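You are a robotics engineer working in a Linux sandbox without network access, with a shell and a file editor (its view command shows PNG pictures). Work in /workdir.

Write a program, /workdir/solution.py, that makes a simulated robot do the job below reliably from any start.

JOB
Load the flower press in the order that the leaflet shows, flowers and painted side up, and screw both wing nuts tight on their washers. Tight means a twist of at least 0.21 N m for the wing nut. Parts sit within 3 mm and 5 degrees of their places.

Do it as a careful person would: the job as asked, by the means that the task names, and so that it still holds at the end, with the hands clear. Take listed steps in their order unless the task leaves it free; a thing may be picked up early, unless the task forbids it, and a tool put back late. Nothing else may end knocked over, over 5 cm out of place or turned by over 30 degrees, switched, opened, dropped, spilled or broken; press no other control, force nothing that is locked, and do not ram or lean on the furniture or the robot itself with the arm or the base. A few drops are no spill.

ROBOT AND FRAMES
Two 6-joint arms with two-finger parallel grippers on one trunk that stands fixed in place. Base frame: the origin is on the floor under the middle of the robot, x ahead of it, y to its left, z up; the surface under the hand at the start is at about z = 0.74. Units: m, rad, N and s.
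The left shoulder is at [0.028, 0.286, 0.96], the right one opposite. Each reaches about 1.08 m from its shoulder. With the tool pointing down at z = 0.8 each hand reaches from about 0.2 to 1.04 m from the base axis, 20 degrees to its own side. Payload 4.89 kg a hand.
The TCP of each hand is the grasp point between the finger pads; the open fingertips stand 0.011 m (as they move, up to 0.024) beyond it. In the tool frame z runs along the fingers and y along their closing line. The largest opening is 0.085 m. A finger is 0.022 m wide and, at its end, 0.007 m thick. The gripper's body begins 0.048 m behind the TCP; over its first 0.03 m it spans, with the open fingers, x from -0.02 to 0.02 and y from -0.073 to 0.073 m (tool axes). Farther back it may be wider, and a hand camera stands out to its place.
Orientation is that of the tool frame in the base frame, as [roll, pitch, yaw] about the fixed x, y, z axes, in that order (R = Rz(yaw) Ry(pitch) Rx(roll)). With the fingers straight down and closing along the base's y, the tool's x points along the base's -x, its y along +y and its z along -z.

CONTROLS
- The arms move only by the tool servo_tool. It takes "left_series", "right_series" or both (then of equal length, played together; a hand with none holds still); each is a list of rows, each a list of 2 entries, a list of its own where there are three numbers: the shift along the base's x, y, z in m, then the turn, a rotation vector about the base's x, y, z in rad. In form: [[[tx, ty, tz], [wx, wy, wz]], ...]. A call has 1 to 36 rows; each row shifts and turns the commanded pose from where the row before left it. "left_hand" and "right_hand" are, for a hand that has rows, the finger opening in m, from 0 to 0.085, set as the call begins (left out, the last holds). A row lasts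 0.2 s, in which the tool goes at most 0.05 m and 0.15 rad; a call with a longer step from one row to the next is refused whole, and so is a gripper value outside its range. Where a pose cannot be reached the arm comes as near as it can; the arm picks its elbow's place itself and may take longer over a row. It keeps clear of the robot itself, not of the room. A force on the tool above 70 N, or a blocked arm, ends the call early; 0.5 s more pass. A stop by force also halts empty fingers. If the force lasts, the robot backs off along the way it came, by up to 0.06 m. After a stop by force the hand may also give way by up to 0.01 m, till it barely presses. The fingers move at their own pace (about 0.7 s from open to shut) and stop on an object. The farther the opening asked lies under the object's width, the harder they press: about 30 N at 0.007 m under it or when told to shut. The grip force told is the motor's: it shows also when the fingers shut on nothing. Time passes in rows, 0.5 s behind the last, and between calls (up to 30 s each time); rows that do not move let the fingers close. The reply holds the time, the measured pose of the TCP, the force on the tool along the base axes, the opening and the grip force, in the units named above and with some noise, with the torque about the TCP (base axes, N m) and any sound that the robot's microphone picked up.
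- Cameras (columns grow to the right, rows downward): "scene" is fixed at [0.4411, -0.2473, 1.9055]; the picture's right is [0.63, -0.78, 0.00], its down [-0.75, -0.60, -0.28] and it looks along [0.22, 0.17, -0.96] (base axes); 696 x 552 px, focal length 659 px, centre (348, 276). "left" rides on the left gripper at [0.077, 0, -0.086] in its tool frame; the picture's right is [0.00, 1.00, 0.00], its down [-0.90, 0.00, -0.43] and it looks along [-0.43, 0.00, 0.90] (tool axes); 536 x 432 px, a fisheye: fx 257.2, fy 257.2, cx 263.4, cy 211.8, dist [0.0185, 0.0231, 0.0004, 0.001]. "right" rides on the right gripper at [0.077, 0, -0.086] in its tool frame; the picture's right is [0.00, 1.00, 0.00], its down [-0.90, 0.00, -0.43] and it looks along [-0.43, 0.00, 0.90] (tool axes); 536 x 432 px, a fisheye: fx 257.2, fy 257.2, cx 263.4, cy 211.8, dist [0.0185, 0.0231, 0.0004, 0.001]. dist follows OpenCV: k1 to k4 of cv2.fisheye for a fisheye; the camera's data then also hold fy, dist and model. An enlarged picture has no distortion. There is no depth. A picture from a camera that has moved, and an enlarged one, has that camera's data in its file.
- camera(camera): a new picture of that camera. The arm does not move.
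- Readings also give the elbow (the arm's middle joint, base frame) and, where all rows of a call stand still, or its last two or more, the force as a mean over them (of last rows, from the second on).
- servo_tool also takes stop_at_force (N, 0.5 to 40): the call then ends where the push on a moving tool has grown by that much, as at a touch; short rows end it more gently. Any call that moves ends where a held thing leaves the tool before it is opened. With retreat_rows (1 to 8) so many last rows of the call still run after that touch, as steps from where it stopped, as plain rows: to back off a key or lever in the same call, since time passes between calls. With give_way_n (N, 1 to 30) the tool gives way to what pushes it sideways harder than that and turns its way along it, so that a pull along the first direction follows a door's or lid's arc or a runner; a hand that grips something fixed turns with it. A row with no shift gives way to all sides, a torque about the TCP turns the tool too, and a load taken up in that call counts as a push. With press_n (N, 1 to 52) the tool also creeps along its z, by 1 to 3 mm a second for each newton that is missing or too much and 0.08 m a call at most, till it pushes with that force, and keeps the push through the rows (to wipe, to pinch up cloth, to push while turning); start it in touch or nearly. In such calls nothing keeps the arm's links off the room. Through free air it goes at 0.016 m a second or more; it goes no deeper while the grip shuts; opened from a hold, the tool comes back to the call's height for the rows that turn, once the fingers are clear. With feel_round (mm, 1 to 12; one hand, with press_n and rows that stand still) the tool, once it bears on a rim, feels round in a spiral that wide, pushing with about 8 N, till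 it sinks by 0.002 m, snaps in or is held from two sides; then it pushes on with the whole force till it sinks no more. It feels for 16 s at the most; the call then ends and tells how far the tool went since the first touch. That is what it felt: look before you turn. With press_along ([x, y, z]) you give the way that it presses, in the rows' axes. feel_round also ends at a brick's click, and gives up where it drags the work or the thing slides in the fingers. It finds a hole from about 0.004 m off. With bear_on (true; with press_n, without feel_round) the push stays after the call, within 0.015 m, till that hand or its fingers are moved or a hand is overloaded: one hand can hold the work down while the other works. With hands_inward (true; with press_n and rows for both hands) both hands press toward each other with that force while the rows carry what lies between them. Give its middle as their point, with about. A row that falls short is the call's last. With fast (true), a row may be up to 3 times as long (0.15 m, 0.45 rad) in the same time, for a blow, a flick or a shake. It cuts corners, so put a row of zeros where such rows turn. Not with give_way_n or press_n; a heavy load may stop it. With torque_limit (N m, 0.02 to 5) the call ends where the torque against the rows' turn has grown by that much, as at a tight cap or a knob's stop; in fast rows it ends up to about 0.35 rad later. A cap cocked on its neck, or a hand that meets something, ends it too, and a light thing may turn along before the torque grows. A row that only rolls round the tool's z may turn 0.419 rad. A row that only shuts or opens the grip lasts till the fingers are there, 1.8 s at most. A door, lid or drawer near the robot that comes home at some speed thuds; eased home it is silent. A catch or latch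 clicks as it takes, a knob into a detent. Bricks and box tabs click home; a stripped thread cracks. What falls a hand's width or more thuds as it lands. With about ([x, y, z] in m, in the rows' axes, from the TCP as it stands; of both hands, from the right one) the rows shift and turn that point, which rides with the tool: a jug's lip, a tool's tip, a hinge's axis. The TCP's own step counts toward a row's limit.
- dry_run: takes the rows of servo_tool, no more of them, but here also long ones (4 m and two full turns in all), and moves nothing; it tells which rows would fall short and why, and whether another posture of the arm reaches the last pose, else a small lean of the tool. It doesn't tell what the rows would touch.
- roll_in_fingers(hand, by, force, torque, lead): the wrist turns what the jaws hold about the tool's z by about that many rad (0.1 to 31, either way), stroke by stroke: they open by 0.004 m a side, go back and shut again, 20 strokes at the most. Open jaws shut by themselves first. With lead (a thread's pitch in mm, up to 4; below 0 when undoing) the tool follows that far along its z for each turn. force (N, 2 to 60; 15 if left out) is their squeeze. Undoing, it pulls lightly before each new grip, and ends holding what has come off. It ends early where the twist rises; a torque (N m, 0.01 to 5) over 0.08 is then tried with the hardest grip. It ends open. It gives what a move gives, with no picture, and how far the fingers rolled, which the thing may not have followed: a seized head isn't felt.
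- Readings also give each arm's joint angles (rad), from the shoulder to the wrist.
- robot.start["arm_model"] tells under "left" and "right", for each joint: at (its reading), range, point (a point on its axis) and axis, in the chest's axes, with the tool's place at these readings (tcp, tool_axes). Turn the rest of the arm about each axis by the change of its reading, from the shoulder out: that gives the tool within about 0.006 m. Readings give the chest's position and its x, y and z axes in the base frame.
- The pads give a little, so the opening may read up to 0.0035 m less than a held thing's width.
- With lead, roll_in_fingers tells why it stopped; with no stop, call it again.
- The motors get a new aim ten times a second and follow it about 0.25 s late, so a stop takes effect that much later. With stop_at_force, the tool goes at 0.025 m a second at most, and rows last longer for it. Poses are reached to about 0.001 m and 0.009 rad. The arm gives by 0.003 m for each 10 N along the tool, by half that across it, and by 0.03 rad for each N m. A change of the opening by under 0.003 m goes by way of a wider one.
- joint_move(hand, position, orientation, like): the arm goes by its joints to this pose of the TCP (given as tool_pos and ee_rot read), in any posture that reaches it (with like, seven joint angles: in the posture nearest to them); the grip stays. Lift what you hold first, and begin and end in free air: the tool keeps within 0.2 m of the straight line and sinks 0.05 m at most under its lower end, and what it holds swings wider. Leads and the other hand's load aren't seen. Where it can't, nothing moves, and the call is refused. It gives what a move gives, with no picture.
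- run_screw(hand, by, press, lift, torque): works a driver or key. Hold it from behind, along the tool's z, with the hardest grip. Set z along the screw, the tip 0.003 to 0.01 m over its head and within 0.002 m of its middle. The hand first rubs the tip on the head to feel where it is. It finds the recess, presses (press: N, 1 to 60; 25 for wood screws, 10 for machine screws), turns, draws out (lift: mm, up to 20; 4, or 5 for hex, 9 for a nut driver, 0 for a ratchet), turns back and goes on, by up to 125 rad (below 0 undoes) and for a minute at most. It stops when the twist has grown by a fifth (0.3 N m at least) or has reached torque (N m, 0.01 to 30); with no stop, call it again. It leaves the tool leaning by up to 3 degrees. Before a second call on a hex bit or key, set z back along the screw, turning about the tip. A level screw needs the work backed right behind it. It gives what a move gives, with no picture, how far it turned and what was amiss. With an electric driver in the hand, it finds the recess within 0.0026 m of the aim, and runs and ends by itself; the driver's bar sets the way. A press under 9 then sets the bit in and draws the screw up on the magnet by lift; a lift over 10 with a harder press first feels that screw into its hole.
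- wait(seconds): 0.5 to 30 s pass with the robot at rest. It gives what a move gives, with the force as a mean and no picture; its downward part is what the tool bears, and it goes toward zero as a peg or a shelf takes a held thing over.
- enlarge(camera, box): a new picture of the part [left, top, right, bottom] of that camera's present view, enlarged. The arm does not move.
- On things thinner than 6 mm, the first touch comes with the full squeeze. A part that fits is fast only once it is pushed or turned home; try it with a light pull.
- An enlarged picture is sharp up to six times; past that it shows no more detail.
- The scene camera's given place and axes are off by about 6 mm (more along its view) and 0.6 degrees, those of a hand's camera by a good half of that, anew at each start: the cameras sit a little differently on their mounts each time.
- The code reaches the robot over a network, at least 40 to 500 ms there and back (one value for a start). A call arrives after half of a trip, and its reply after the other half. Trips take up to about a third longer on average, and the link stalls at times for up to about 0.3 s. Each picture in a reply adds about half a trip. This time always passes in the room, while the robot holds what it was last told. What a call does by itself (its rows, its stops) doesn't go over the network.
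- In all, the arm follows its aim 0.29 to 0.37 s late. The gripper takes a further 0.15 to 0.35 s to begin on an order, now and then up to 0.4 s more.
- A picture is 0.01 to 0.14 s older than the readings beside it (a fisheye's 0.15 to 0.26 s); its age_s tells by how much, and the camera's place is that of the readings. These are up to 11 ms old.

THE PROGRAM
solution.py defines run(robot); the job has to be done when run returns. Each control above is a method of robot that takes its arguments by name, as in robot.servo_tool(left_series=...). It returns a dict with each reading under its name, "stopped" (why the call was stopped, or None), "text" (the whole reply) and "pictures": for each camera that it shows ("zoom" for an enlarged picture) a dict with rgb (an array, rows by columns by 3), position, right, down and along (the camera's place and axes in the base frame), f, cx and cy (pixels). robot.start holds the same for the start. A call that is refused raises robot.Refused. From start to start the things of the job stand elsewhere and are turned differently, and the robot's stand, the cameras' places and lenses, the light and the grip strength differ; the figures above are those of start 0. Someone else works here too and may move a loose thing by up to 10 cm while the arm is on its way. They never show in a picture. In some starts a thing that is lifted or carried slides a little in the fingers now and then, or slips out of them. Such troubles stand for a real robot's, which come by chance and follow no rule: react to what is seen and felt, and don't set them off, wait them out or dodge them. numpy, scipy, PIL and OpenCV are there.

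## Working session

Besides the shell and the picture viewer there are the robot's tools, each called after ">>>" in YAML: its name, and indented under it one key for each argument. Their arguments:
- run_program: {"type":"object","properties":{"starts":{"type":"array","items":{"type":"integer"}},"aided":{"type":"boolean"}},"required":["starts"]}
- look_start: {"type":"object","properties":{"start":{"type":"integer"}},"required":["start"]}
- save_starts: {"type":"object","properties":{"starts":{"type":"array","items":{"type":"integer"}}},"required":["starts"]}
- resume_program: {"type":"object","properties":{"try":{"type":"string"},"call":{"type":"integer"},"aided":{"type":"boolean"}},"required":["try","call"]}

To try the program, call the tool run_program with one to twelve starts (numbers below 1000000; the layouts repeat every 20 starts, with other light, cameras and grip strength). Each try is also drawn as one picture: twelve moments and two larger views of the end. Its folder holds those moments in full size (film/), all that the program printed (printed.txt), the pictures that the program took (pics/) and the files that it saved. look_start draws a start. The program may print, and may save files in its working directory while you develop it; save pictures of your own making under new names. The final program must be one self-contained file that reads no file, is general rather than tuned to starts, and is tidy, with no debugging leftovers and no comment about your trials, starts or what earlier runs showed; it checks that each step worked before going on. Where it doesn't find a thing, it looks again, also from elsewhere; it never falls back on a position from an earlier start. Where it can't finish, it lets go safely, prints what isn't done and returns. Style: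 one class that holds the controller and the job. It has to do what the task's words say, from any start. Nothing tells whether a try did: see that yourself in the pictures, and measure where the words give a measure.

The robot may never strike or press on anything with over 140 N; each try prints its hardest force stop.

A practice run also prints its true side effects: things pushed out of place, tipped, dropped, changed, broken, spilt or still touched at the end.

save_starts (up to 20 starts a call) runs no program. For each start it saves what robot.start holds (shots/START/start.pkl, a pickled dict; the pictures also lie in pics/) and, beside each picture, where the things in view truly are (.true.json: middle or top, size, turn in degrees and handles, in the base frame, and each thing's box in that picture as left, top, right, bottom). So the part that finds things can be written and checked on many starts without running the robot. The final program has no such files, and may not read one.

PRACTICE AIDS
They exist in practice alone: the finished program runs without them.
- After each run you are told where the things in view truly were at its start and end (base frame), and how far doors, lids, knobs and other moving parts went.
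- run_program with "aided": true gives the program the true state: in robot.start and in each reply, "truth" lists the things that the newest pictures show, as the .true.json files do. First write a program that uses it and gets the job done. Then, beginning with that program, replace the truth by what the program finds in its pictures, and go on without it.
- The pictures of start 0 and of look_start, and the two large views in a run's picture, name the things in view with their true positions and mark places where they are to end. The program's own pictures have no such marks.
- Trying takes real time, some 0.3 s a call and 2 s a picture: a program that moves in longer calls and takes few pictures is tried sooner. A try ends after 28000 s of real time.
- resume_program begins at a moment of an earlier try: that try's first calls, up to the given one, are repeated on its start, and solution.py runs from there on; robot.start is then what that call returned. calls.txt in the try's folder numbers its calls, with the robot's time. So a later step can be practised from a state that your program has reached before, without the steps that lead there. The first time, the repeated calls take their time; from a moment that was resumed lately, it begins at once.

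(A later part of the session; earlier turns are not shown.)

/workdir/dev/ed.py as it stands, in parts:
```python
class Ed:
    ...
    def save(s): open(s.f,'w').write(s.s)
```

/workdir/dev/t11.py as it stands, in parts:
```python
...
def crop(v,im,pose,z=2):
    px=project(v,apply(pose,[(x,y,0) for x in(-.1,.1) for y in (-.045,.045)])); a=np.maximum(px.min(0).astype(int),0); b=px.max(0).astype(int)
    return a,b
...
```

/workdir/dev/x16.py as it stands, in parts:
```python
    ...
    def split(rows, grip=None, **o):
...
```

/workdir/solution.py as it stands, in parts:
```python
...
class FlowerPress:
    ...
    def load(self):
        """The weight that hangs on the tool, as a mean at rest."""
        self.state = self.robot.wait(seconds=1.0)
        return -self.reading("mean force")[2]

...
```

View /tmp/end051.png

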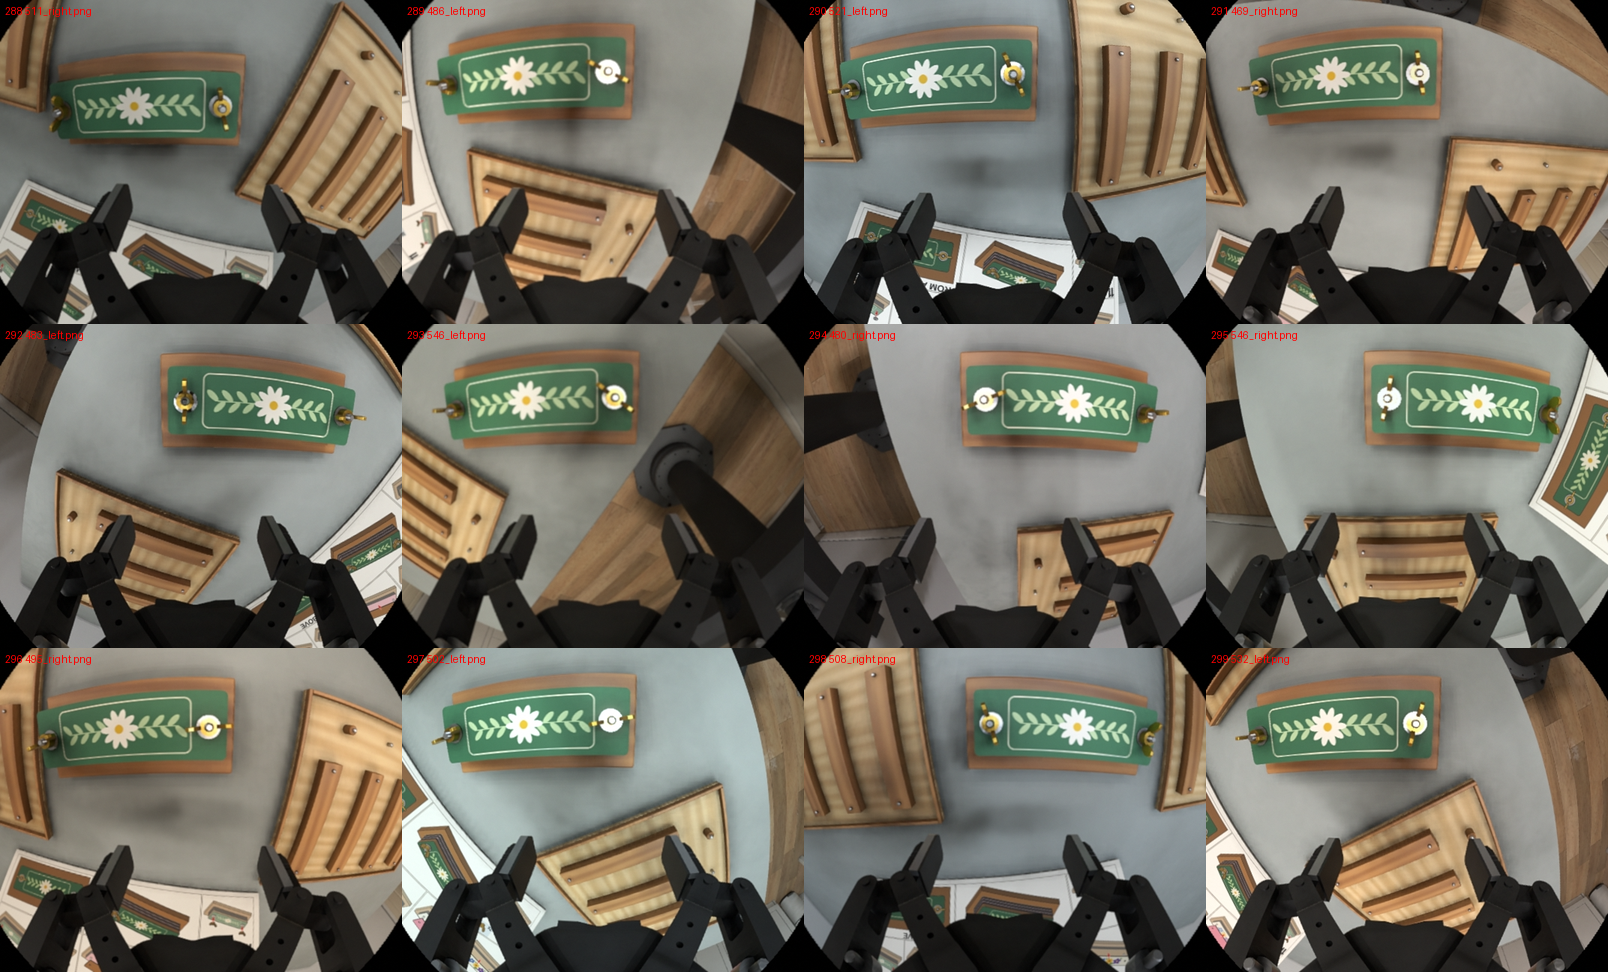

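```bash
cd /workdir && python3 - <<'E'
import glob,json,numpy as np
from PIL import Image, ImageDraw
def sheet(items,out,cols,W=268,H=216):
    rows=(len(items)+cols-1)//cols
    s=Image.new('RGB',(W*cols,H*rows))
    for i,(f,t) in enumerate(items):
        im=Image.open(f).convert('RGB').resize((W,H),Image.LANCZOS)
        ImageDraw.Draw(im).text((4,4),t,fill=(255,0,0))
        s.paste(im,((i%cols)*W,(i//cols)*H))
    s.save(out)
it=[]
for s,ns in (('295',['376_left','377_zoom','387_left','388_zoom','390_left','392_left']),('299',['324_right','325_zoom','335_right','336_zoom','339_right','341_right'])):
    it+=[(f'runs/051_start{s}/pics/{n}.png',s+' '+n) for n in ns]
sheet(it,'/tmp/inc051.png',6,300,242)
fs=[f for f in sorted(glob.glob('runs/051_start293/pics/*.png')) if 'zoom' not in f and 'scene' not in f and 0<int(f.split('/')[-1][:3])<275]
print(len(fs))
for f in fs: print(f.split('/')[-1][:-4],np.round(json.load(open(f[:-4]+'.json'))['position'],3).tolist(),end=' | ')
sheet([(f,f.split('/')[-1][:-4]) for f in fs],'/tmp/s293.png',10,190,153)
E
sed -n 1020,1122p solution.py
```

```text
68
003_right [0.63, -0.001, 1.088] | 006_right [0.514, -0.097, 0.93] | 009_right [0.633, -0.022, 0.937] | 011_right [0.569, -0.031, 0.934] | 014_right [0.533, -0.029, 1.026] | 016_right [0.522, -0.059, 0.952] | 019_right [0.573, -0.06, 1.015] | 021_right [0.571, -0.08, 0.937] | 025_left [0.628, -0.001, 1.082] | 028_left [0.512, -0.097, 0.937] | 030_left [0.631, -0.025, 0.937] | 033_left [0.566, -0.092, 0.933] | 035_left [0.535, -0.093, 1.027] | 038_left [0.521, -0.063, 0.956] | 040_left [0.571, -0.061, 1.015] | 043_left [0.57, -0.039, 0.936] | 045_left [0.571, 0.297, 1.085] | 048_left [0.646, 0.254, 0.932] | 057_left [0.503, -0.09, 0.91] | 061_left [0.507, -0.101, 0.896] | 063_left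 [0.505, -0.089, 0.913] | 068_left [0.508, -0.101, 0.898] | 071_left [0.502, -0.088, 0.912] | 077_left [0.506, -0.102, 0.889] | 083_left [0.521, -0.094, 0.934] | 086_left [0.572, 0.297, 1.087] | 088_left [0.641, 0.172, 0.931] | 097_left [0.504, -0.087, 0.914] | 100_left [0.508, -0.102, 0.886] | 106_left [0.523, -0.093, 0.939] | 109_left [0.569, 0.3, 1.083] | 111_left [0.644, 0.33, 0.929] | 120_left [0.503, -0.088, 0.911] | 124_left [0.509, -0.104, 0.896] | 126_left [0.505, -0.091, 0.911] | 131_left [0.509, -0.103, 0.896] | 133_left [0.507, -0.088, 0.913] | 139_left [0.508, -0.104, 0.888] | 145_left [0.522, -0.095, 0.936] | 147_left [0.57, 0.302, 1.086] | 149_left [0.637, 0.095, 0.931] | 158_left [0.505, -0.094, 0.913] | 164_left [0.507, -0.102, 0.887] | 170_left [0.52, -0.095, 0.934] | 172_left [0.57, 0.299, 1.084] | 176_right [0.571, -0.296, 1.084] | 178_right [0.632, -0.505, 0.93] | 186_right [0.499, -0.076, 0.914] | 192_right [0.503, -0.092, 0.887] | 198_right [0.519, -0.092, 0.933] | 200_right [0.57, -0.301, 1.084] | 202_right [0.597, -0.274, 0.928] | 211_right [0.503, -0.094, 0.91] | 215_right [0.507, -0.101, 0.897] | 218_right [0.503, -0.09, 0.91] | 221_right [0.506, -0.104, 0.888] | 226_right [0.521, -0.095, 0.936] | 229_right [0.568, -0.298, 1.083] | 231_right [0.608, -0.345, 0.93] | 239_right [0.504, -0.09, 0.91] | 243_right [0.507, -0.102, 0.888] | 248_right [0.521, -0.094, 0.934] | 250_right [0.57, -0.299, 1.082] | 253_right [0.623, -0.425, 0.934] | 261_right [0.505, -0.09, 0.911] | 265_right [0.505, -0.104, 0.903] | 267_right [0.506, -0.089, 0.915] | 272_right [0.506, -0.104, 0.896] | 
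    # ------------------------------------------------------------ the layers

    def lay_sheet(self, kind):
        self.pick_sheet(kind)
        self.thread_sheet(kind)
        self.lower(BASE_Z + self.stack + fingertip(SHEET_SIZE[1]) + 0.001 + 0.03 * tilt_of(self.held), 0.005, 6)
        self.release(0.066)
        self.home = self.base

    def pick_sheet(self, kind):
        """Grip a sheet by its middle or, if that is hemmed in, nearer to an end, which may have to be pushed clear."""
        sheet = self.find(kind, sorted(SIDE, key=lambda hand: hand != self.hand))
        for way in [-1] * 5 + [1] * 6:
            if any(self.take_sheet(kind, sheet, along) for along in (0, -0.04, 0.04, -0.07, 0.07)):
                self.right_edge = min(self.right_edge, sheet[1, 3])
                self.far_edge = max(self.far_edge, sheet[0, 3], self.base[0, 3])
                return
            self.push_along(sheet, way)
            sheet = self.measure_sheet(kind, sheet)
            if sheet is None:
                break
        raise Setback(f"the fingers cannot get round the {kind}")

    def take_sheet(self, kind, sheet, along):
        """Grip a sheet at a place along it where no grip has failed yet.

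        The hand leans with the sheet, as far as the wall allows and a fingertip still gets beside the low edge.
        It reaches well below the sheet, unless that has fallen and lies so high that another may be under it.
        """
        if any(np.linalg.norm(apply(sheet, (along, 0, 0))[:2] - tool[:2, 3]) < 0.012 for tool in self.spoilt):
            return False
        pitch, roll = np.arcsin(sheet[2, :2])
        low_edge = THICKNESS[kind] + abs(pitch) * SHEET_SIZE[0] / 2 + pitch * along
        most = min(0.6, (low_edge - 0.0012) / 0.0075)
        roll = np.clip(roll, -most, np.clip((sheet[1, 3] - self.right_edge + 0.02) / 0.3, 0, most))
        if sheet[1, 3] < self.right_edge + 0.02 and sheet[2, 3] > TRAY_REST_Z - 0.003 and tilt_of(sheet) < 0.06:
            roll = -0.11
        raised = sheet[2, 3] - THICKNESS[kind] - abs(sheet[2, 1]) * 0.013 > TRAY_REST_Z + 0.0017
        depth = THICKNESS[kind] + (0.001 if raised and self.spoilt else 0.0075)
        return self.take(sheet, SHEET_SIZE[1], 0.06, depth, -0.0007, along, leaning(yaw_of(sheet), roll, -pitch))

    def push_along(self, sheet, way):
        """Push a sheet a little way along its length by its other end, there by the high corner if it lies aslant."""
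        corner = apply(sheet, (-way * (SHEET_SIZE[0] / 2 + 0.0135), np.clip(0.12 * sheet[2, 1], -0.017, 0.017), 0))
        start = tool_frame(corner + (0, 0, fingertip(0) - 0.0025), yaw_of(sheet))
        self.reach_down(start, (0, 0, 0.01), 0.0)
        self.advance(shifted(self.tool(), way * 0.028 * sheet[:3, 0]), 0.004, 4)
        self.move(shifted(self.tool(), -way * 0.002 * sheet[:3, 0] + (0, 0, 0.01)))

    def thread_sheet(self, kind):
        """Bring the held sheet's holes over both bolts and a little way down them.

        The base is checked beside the sheet, which may hide it altogether from a tipped hand.
        """
        def place(gap, x=0.0, y=0.0):
            return facing(self.base, 0.0) @ frame((x, y, BOLT_LENGTH + gap + THICKNESS[kind]))

        for _ in range(4):
            self.carry(place(0.012, 0.005, 0.012))
            view = self.measure_held(kind)
            view = covered(view, view["tool"] @ self.held)
            base = self.fit_base(view, self.base, 1, reaches=(6, 3, 2), known=self.base)
            if base is not None:
                self.base = base
            elif tilt_of(self.held) < 0.2:
                raise Setback("the press base has moved")
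            self.settle(place(0.007) @ inverse(self.held), 0.0008, BOLT_X)
            self.lower((place(-0.008) @ inverse(self.held))[2, 3], 0.003, 4)
            sheet = self.measure_held(kind)["tool"] @ self.held
            if max(apply(sheet, [(-BOLT_X, 0, 0), (BOLT_X, 0, 0)])[:, 2]) < place(-0.003)[2, 3]:
                return
        raise Setback(f"the {kind} does not go onto the bolts")

    def sheet_lies(self, kind, laid):
        """Whether a sheet of this kind now tops the stack; if so it is counted.

        A spacer hardly stands out from the bare base, so one that was laid need only not show higher up.
        """
        try:
            view = self.inspect(-0.06)
        except Setback:
            if laid:
                raise
            return False
        place = self.top(THICKNESS[kind])
        sheet, support = fit_outline(view, sheet_outline(kind), place,
                                     [0.002, 0.002, 0.003, 0.02, 0.02, 0.02], (5, 3, 2), parts=5)
        colours = face_colours(view, kind, place)
        lies = colours.min() > 0.15 and support > 0.45 and np.linalg.norm((sheet - place)[:2, 3]) < 0.003
        if laid and not lies and colours.mean() > 0.25:
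            sheet, support = fit_sheet(view, kind, place)
            lies = support < 0.68 or sheet[2, 3] < place[2, 3] + 0.004
        if lies:
            self.layers.append(kind)
            self.stack += THICKNESS[kind]
        return lies

    # ------------------------------------------------------------ washers and nuts

    def nearer_hands(self, end):
        return sorted(SIDE, key=lambda hand: self.stretch(self.bolt(end), hand))
```

View /tmp/inc051.png

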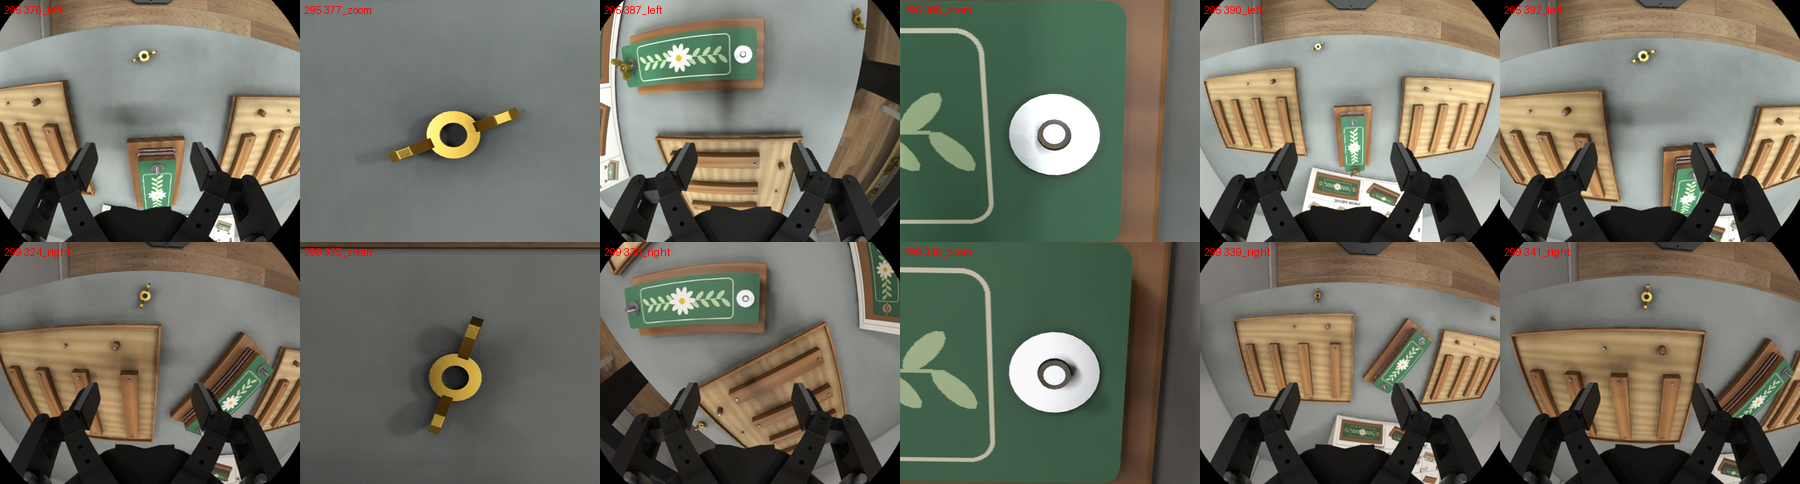

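View /tmp/s293.png

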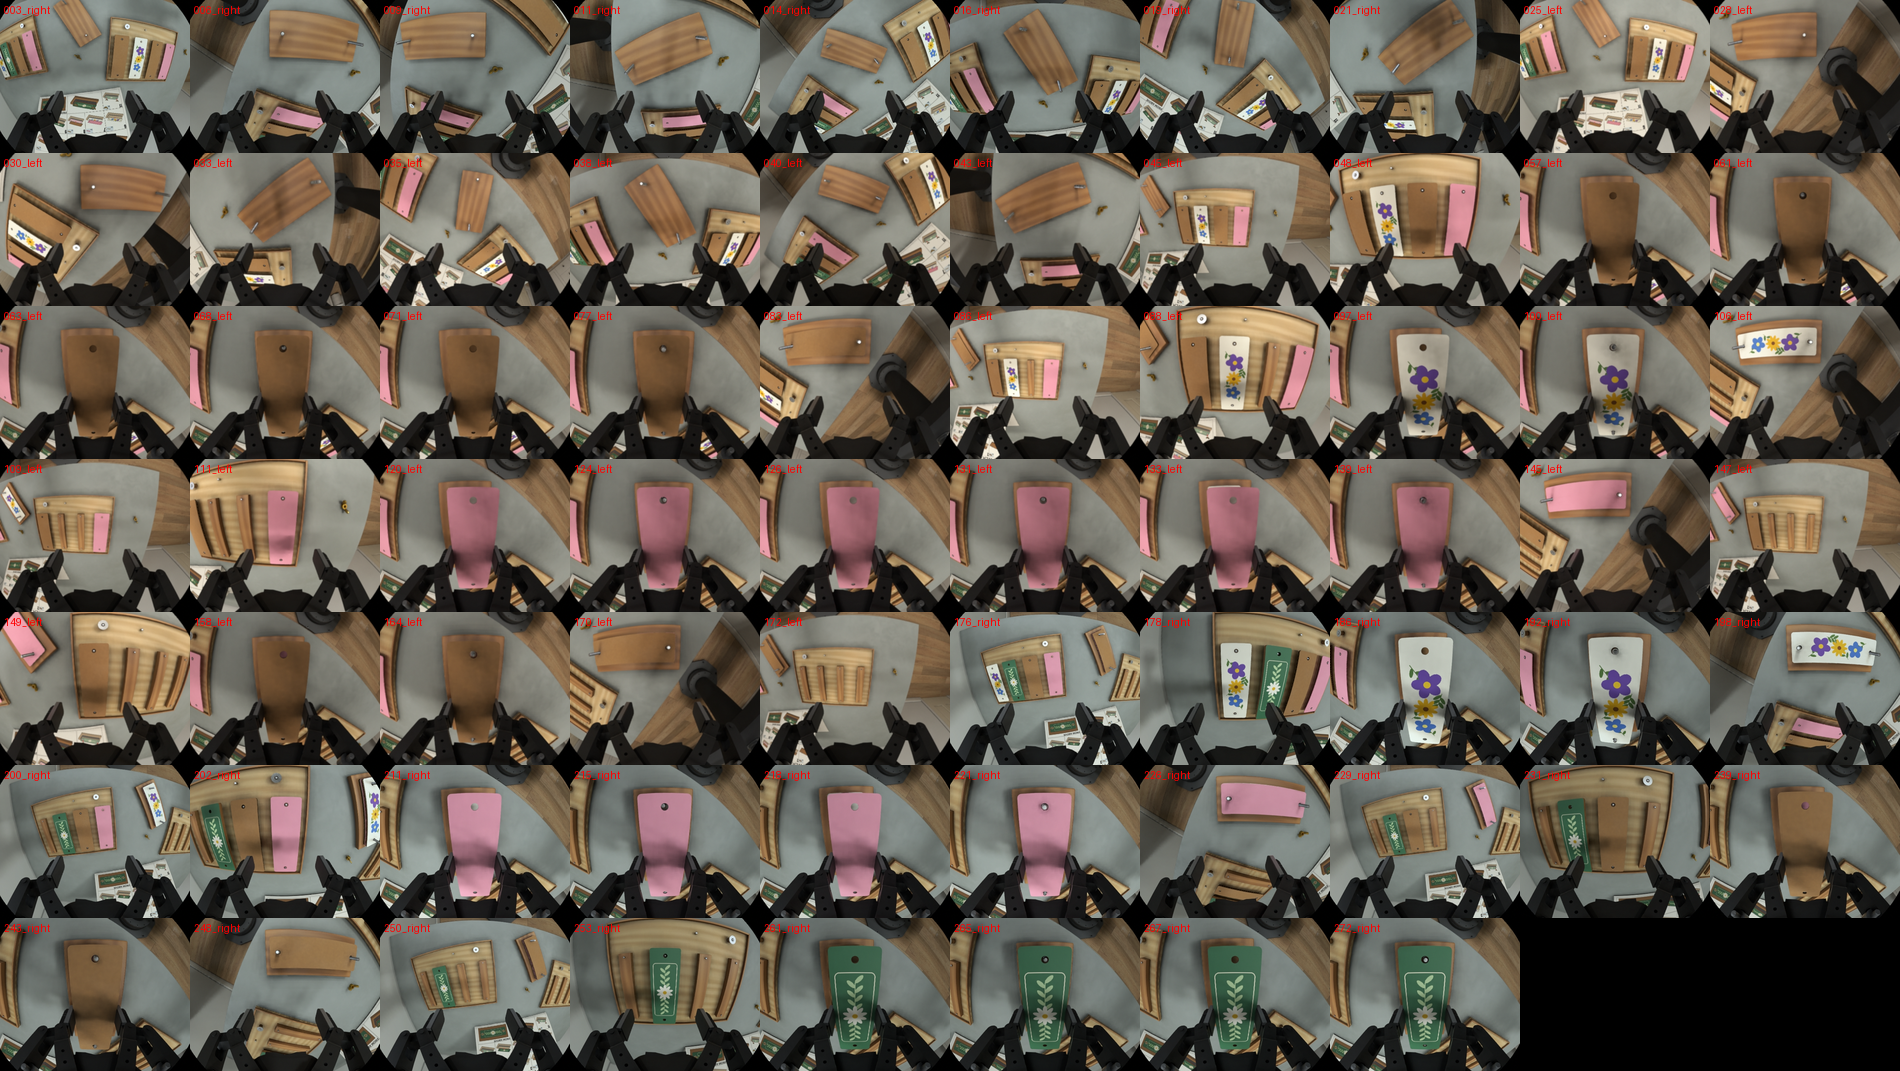

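```bash
cd /workdir && python3 - <<'E'
import glob,json,numpy as np
from PIL import Image, ImageDraw
items=[]
for d in sorted(glob.glob('runs/050_start*'))+sorted(glob.glob('runs/051_start*')):
    fs=[f for f in sorted(glob.glob(d+'/pics/*.png')) if 'zoom' not in f and 'scene' not in f and '/000_' not in f]
    z=[json.load(open(f[:-4]+'.json'))['position'][2] for f in fs]
    ins=[fs[i] for i in range(1,len(fs)) if z[i-1]<0.9 and 0.925<z[i]<0.945]
    print(d[-3:],len(ins),end='; ')
    for k in (1,4): items.append((ins[k],f'{d[-3:]} L{k+1}'))
W,H,cols=230,130,8
s=Image.new('RGB',(W*cols,H*6))
for i,(f,t) in enumerate(items):
    im=Image.open(f).convert('RGB').crop((38,0,498,260)).resize((W,H),Image.LANCZOS)
    ImageDraw.Draw(im).text((4,118),t,fill=(255,0,0))
    s.paste(im,((i%cols)*W,(i//cols)*H))
s.save('/tmp/flowers.png')
E
echo; md5sum solution.py dev/final_a.py runs/051_start299/solution.py; sed -n 1325,1376p solution.py
```

```text
276 8; 277 8; 278 8; 279 8; 280 8; 281 8; 282 8; 283 8; 284 8; 285 8; 286 8; 287 8; 288 8; 289 8; 290 8; 291 8; 292 8; 293 8; 294 8; 295 8; 296 8; 297 8; 298 8; 299 8; 
1a63023ffdd684675e46c5479adc44b5  solution.py
1a63023ffdd684675e46c5479adc44b5  dev/final_a.py
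1a63023ffdd684675e46c5479adc44b5  runs/051_start299/solution.py
    def above_seat(self):
        """How far the fingertips stand above the hub of a nut that sits on its washer."""
        return self.tool()[2, 3] - fingertip(0) - self.top(THICKNESS["washer"] + THICKNESS["wing nut"])[2, 3]

    def stroke(self, hard):
        """Shut the fingers and turn the nut on; returns after what angle its twist stopped the turn, or None."""
        heading = heading_of(self.tool())
        turn = STROKE_END - heading
        if hard:
            self.servo([STILL] * 4, PAST_BOLT, press_n=6)
            first = max(turn, -0.5)
            stopped = self.servo([STILL] * 7 + rolling_rows(first, 0.08) + rolling_rows(turn - first, 0.15), 0.0,
                                 press_n=HOLD_DOWN, torque_limit=TWIST)
        else:
            stopped = self.servo([STILL] * 4 + rolling_rows(turn, 0.415), SLOT, press_n=6, torque_limit=0.14)
        if not -0.002 < self.above_seat() < 0.009 or self.reading("width") > 0.0112:
            raise Setback("the fingers are not on the wing nut's hub")
        return heading - heading_of(self.tool()) if "torque" in (stopped or "") else None

    def leave_wings(self, back=0.0):
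        """Take back the push, open the fingers and roll them back round the wings."""
        ease = ARM_GIVE * max(self.reading("wrist_force")[2], 0)
        if self.servo(rising_row(ease + 0.0005) + [STILL] * 3 + rolling_rows(back, 0.415), ROUND_WINGS):
            raise Setback(self.state["stopped"])

    def screw_down(self, end):
        """Run a nut down in half turns, and turn it on, the base held down, till its twist stops the hand at once."""
        self.use(self.hand_for(end, 0.03))
        nut = self.on_end("wing nut", end)
        if nut is None:
            self.start_nut(end)
            raise Setback("the wing nut had come off its bolt")
        slot = tool_frame(nut[:3, 3] + (0, 0, fingertip(0) + 0.0015), yaw_of(facing(nut, 0.1)))
        self.travel(slot, ROUND_WINGS)
        hard = self.above_seat() < 0.003
        for _ in range(30):
            self.settle(slot, 0.0007)
            turned = self.stroke(hard)
            height, hub = self.above_seat(), self.tool()[:3, 3]
            wings = heading_of(self.tool()) + max(self.reading("width") - WING_WIDTH, 0) / 0.022
            tight = hard and turned is not None and turned < 0.45
            wings += np.pi * (wings + np.pi < STROKE_START and not tight)
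            self.leave_wings(wings - heading_of(self.tool()))
            if tight:
                break
            hard = hard or turned is not None or height < 0.002
            slot = tool_frame(np.r_[slot[:2, 3], hub[2] + 0.0015], wings)
        else:
            raise Setback("the wing nut does not get tight")
        if height > 0.0015:
            raise Setback("the wing nut binds above its washer")
```

View /tmp/flowers.png

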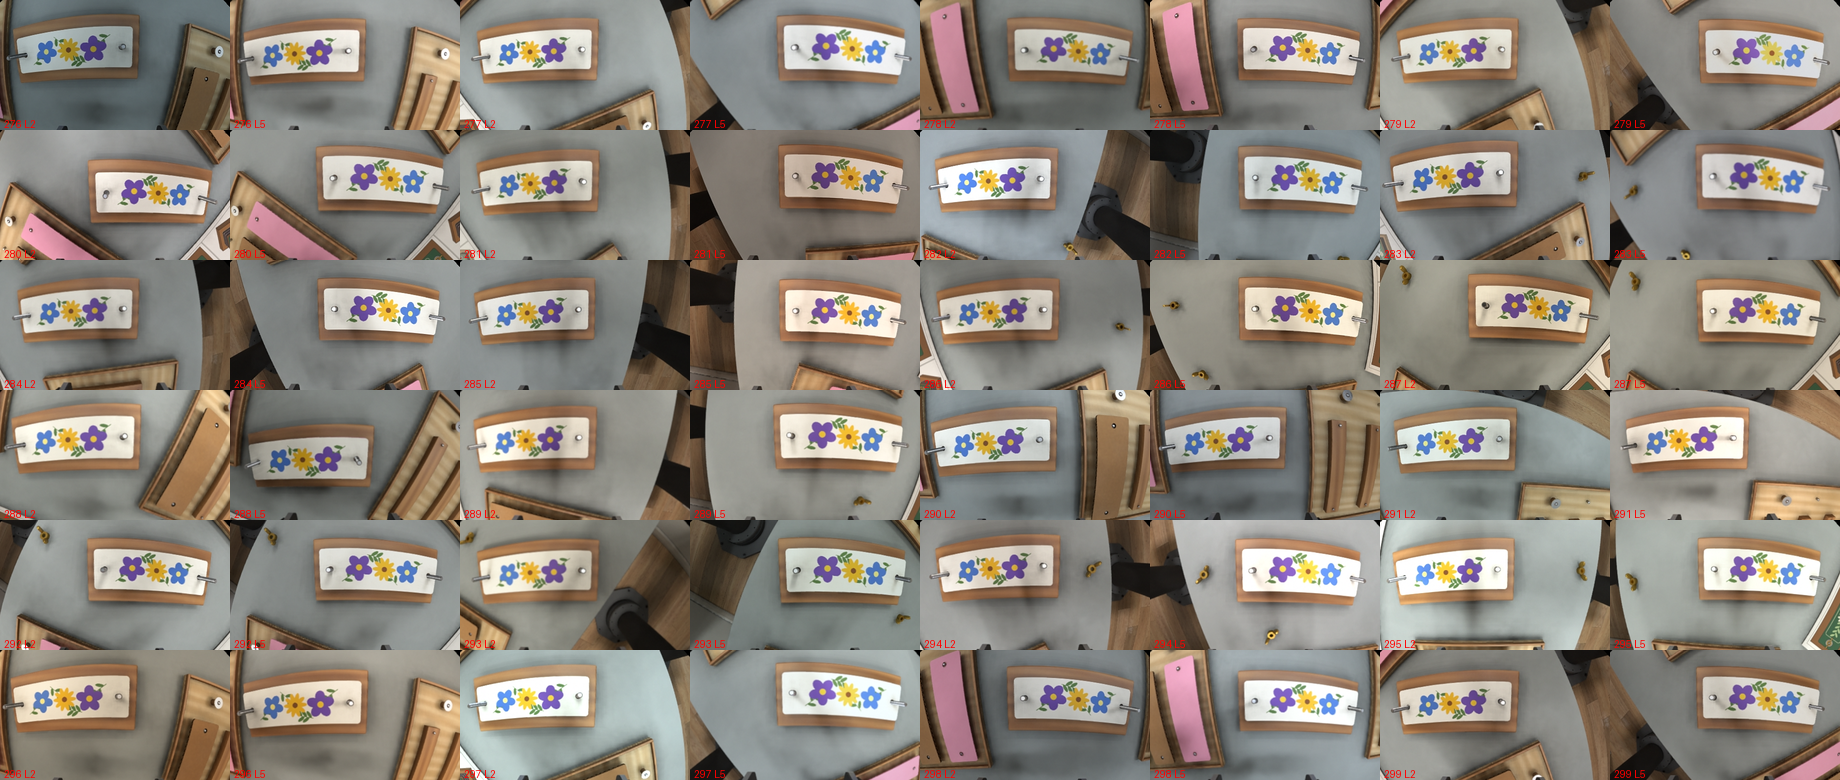

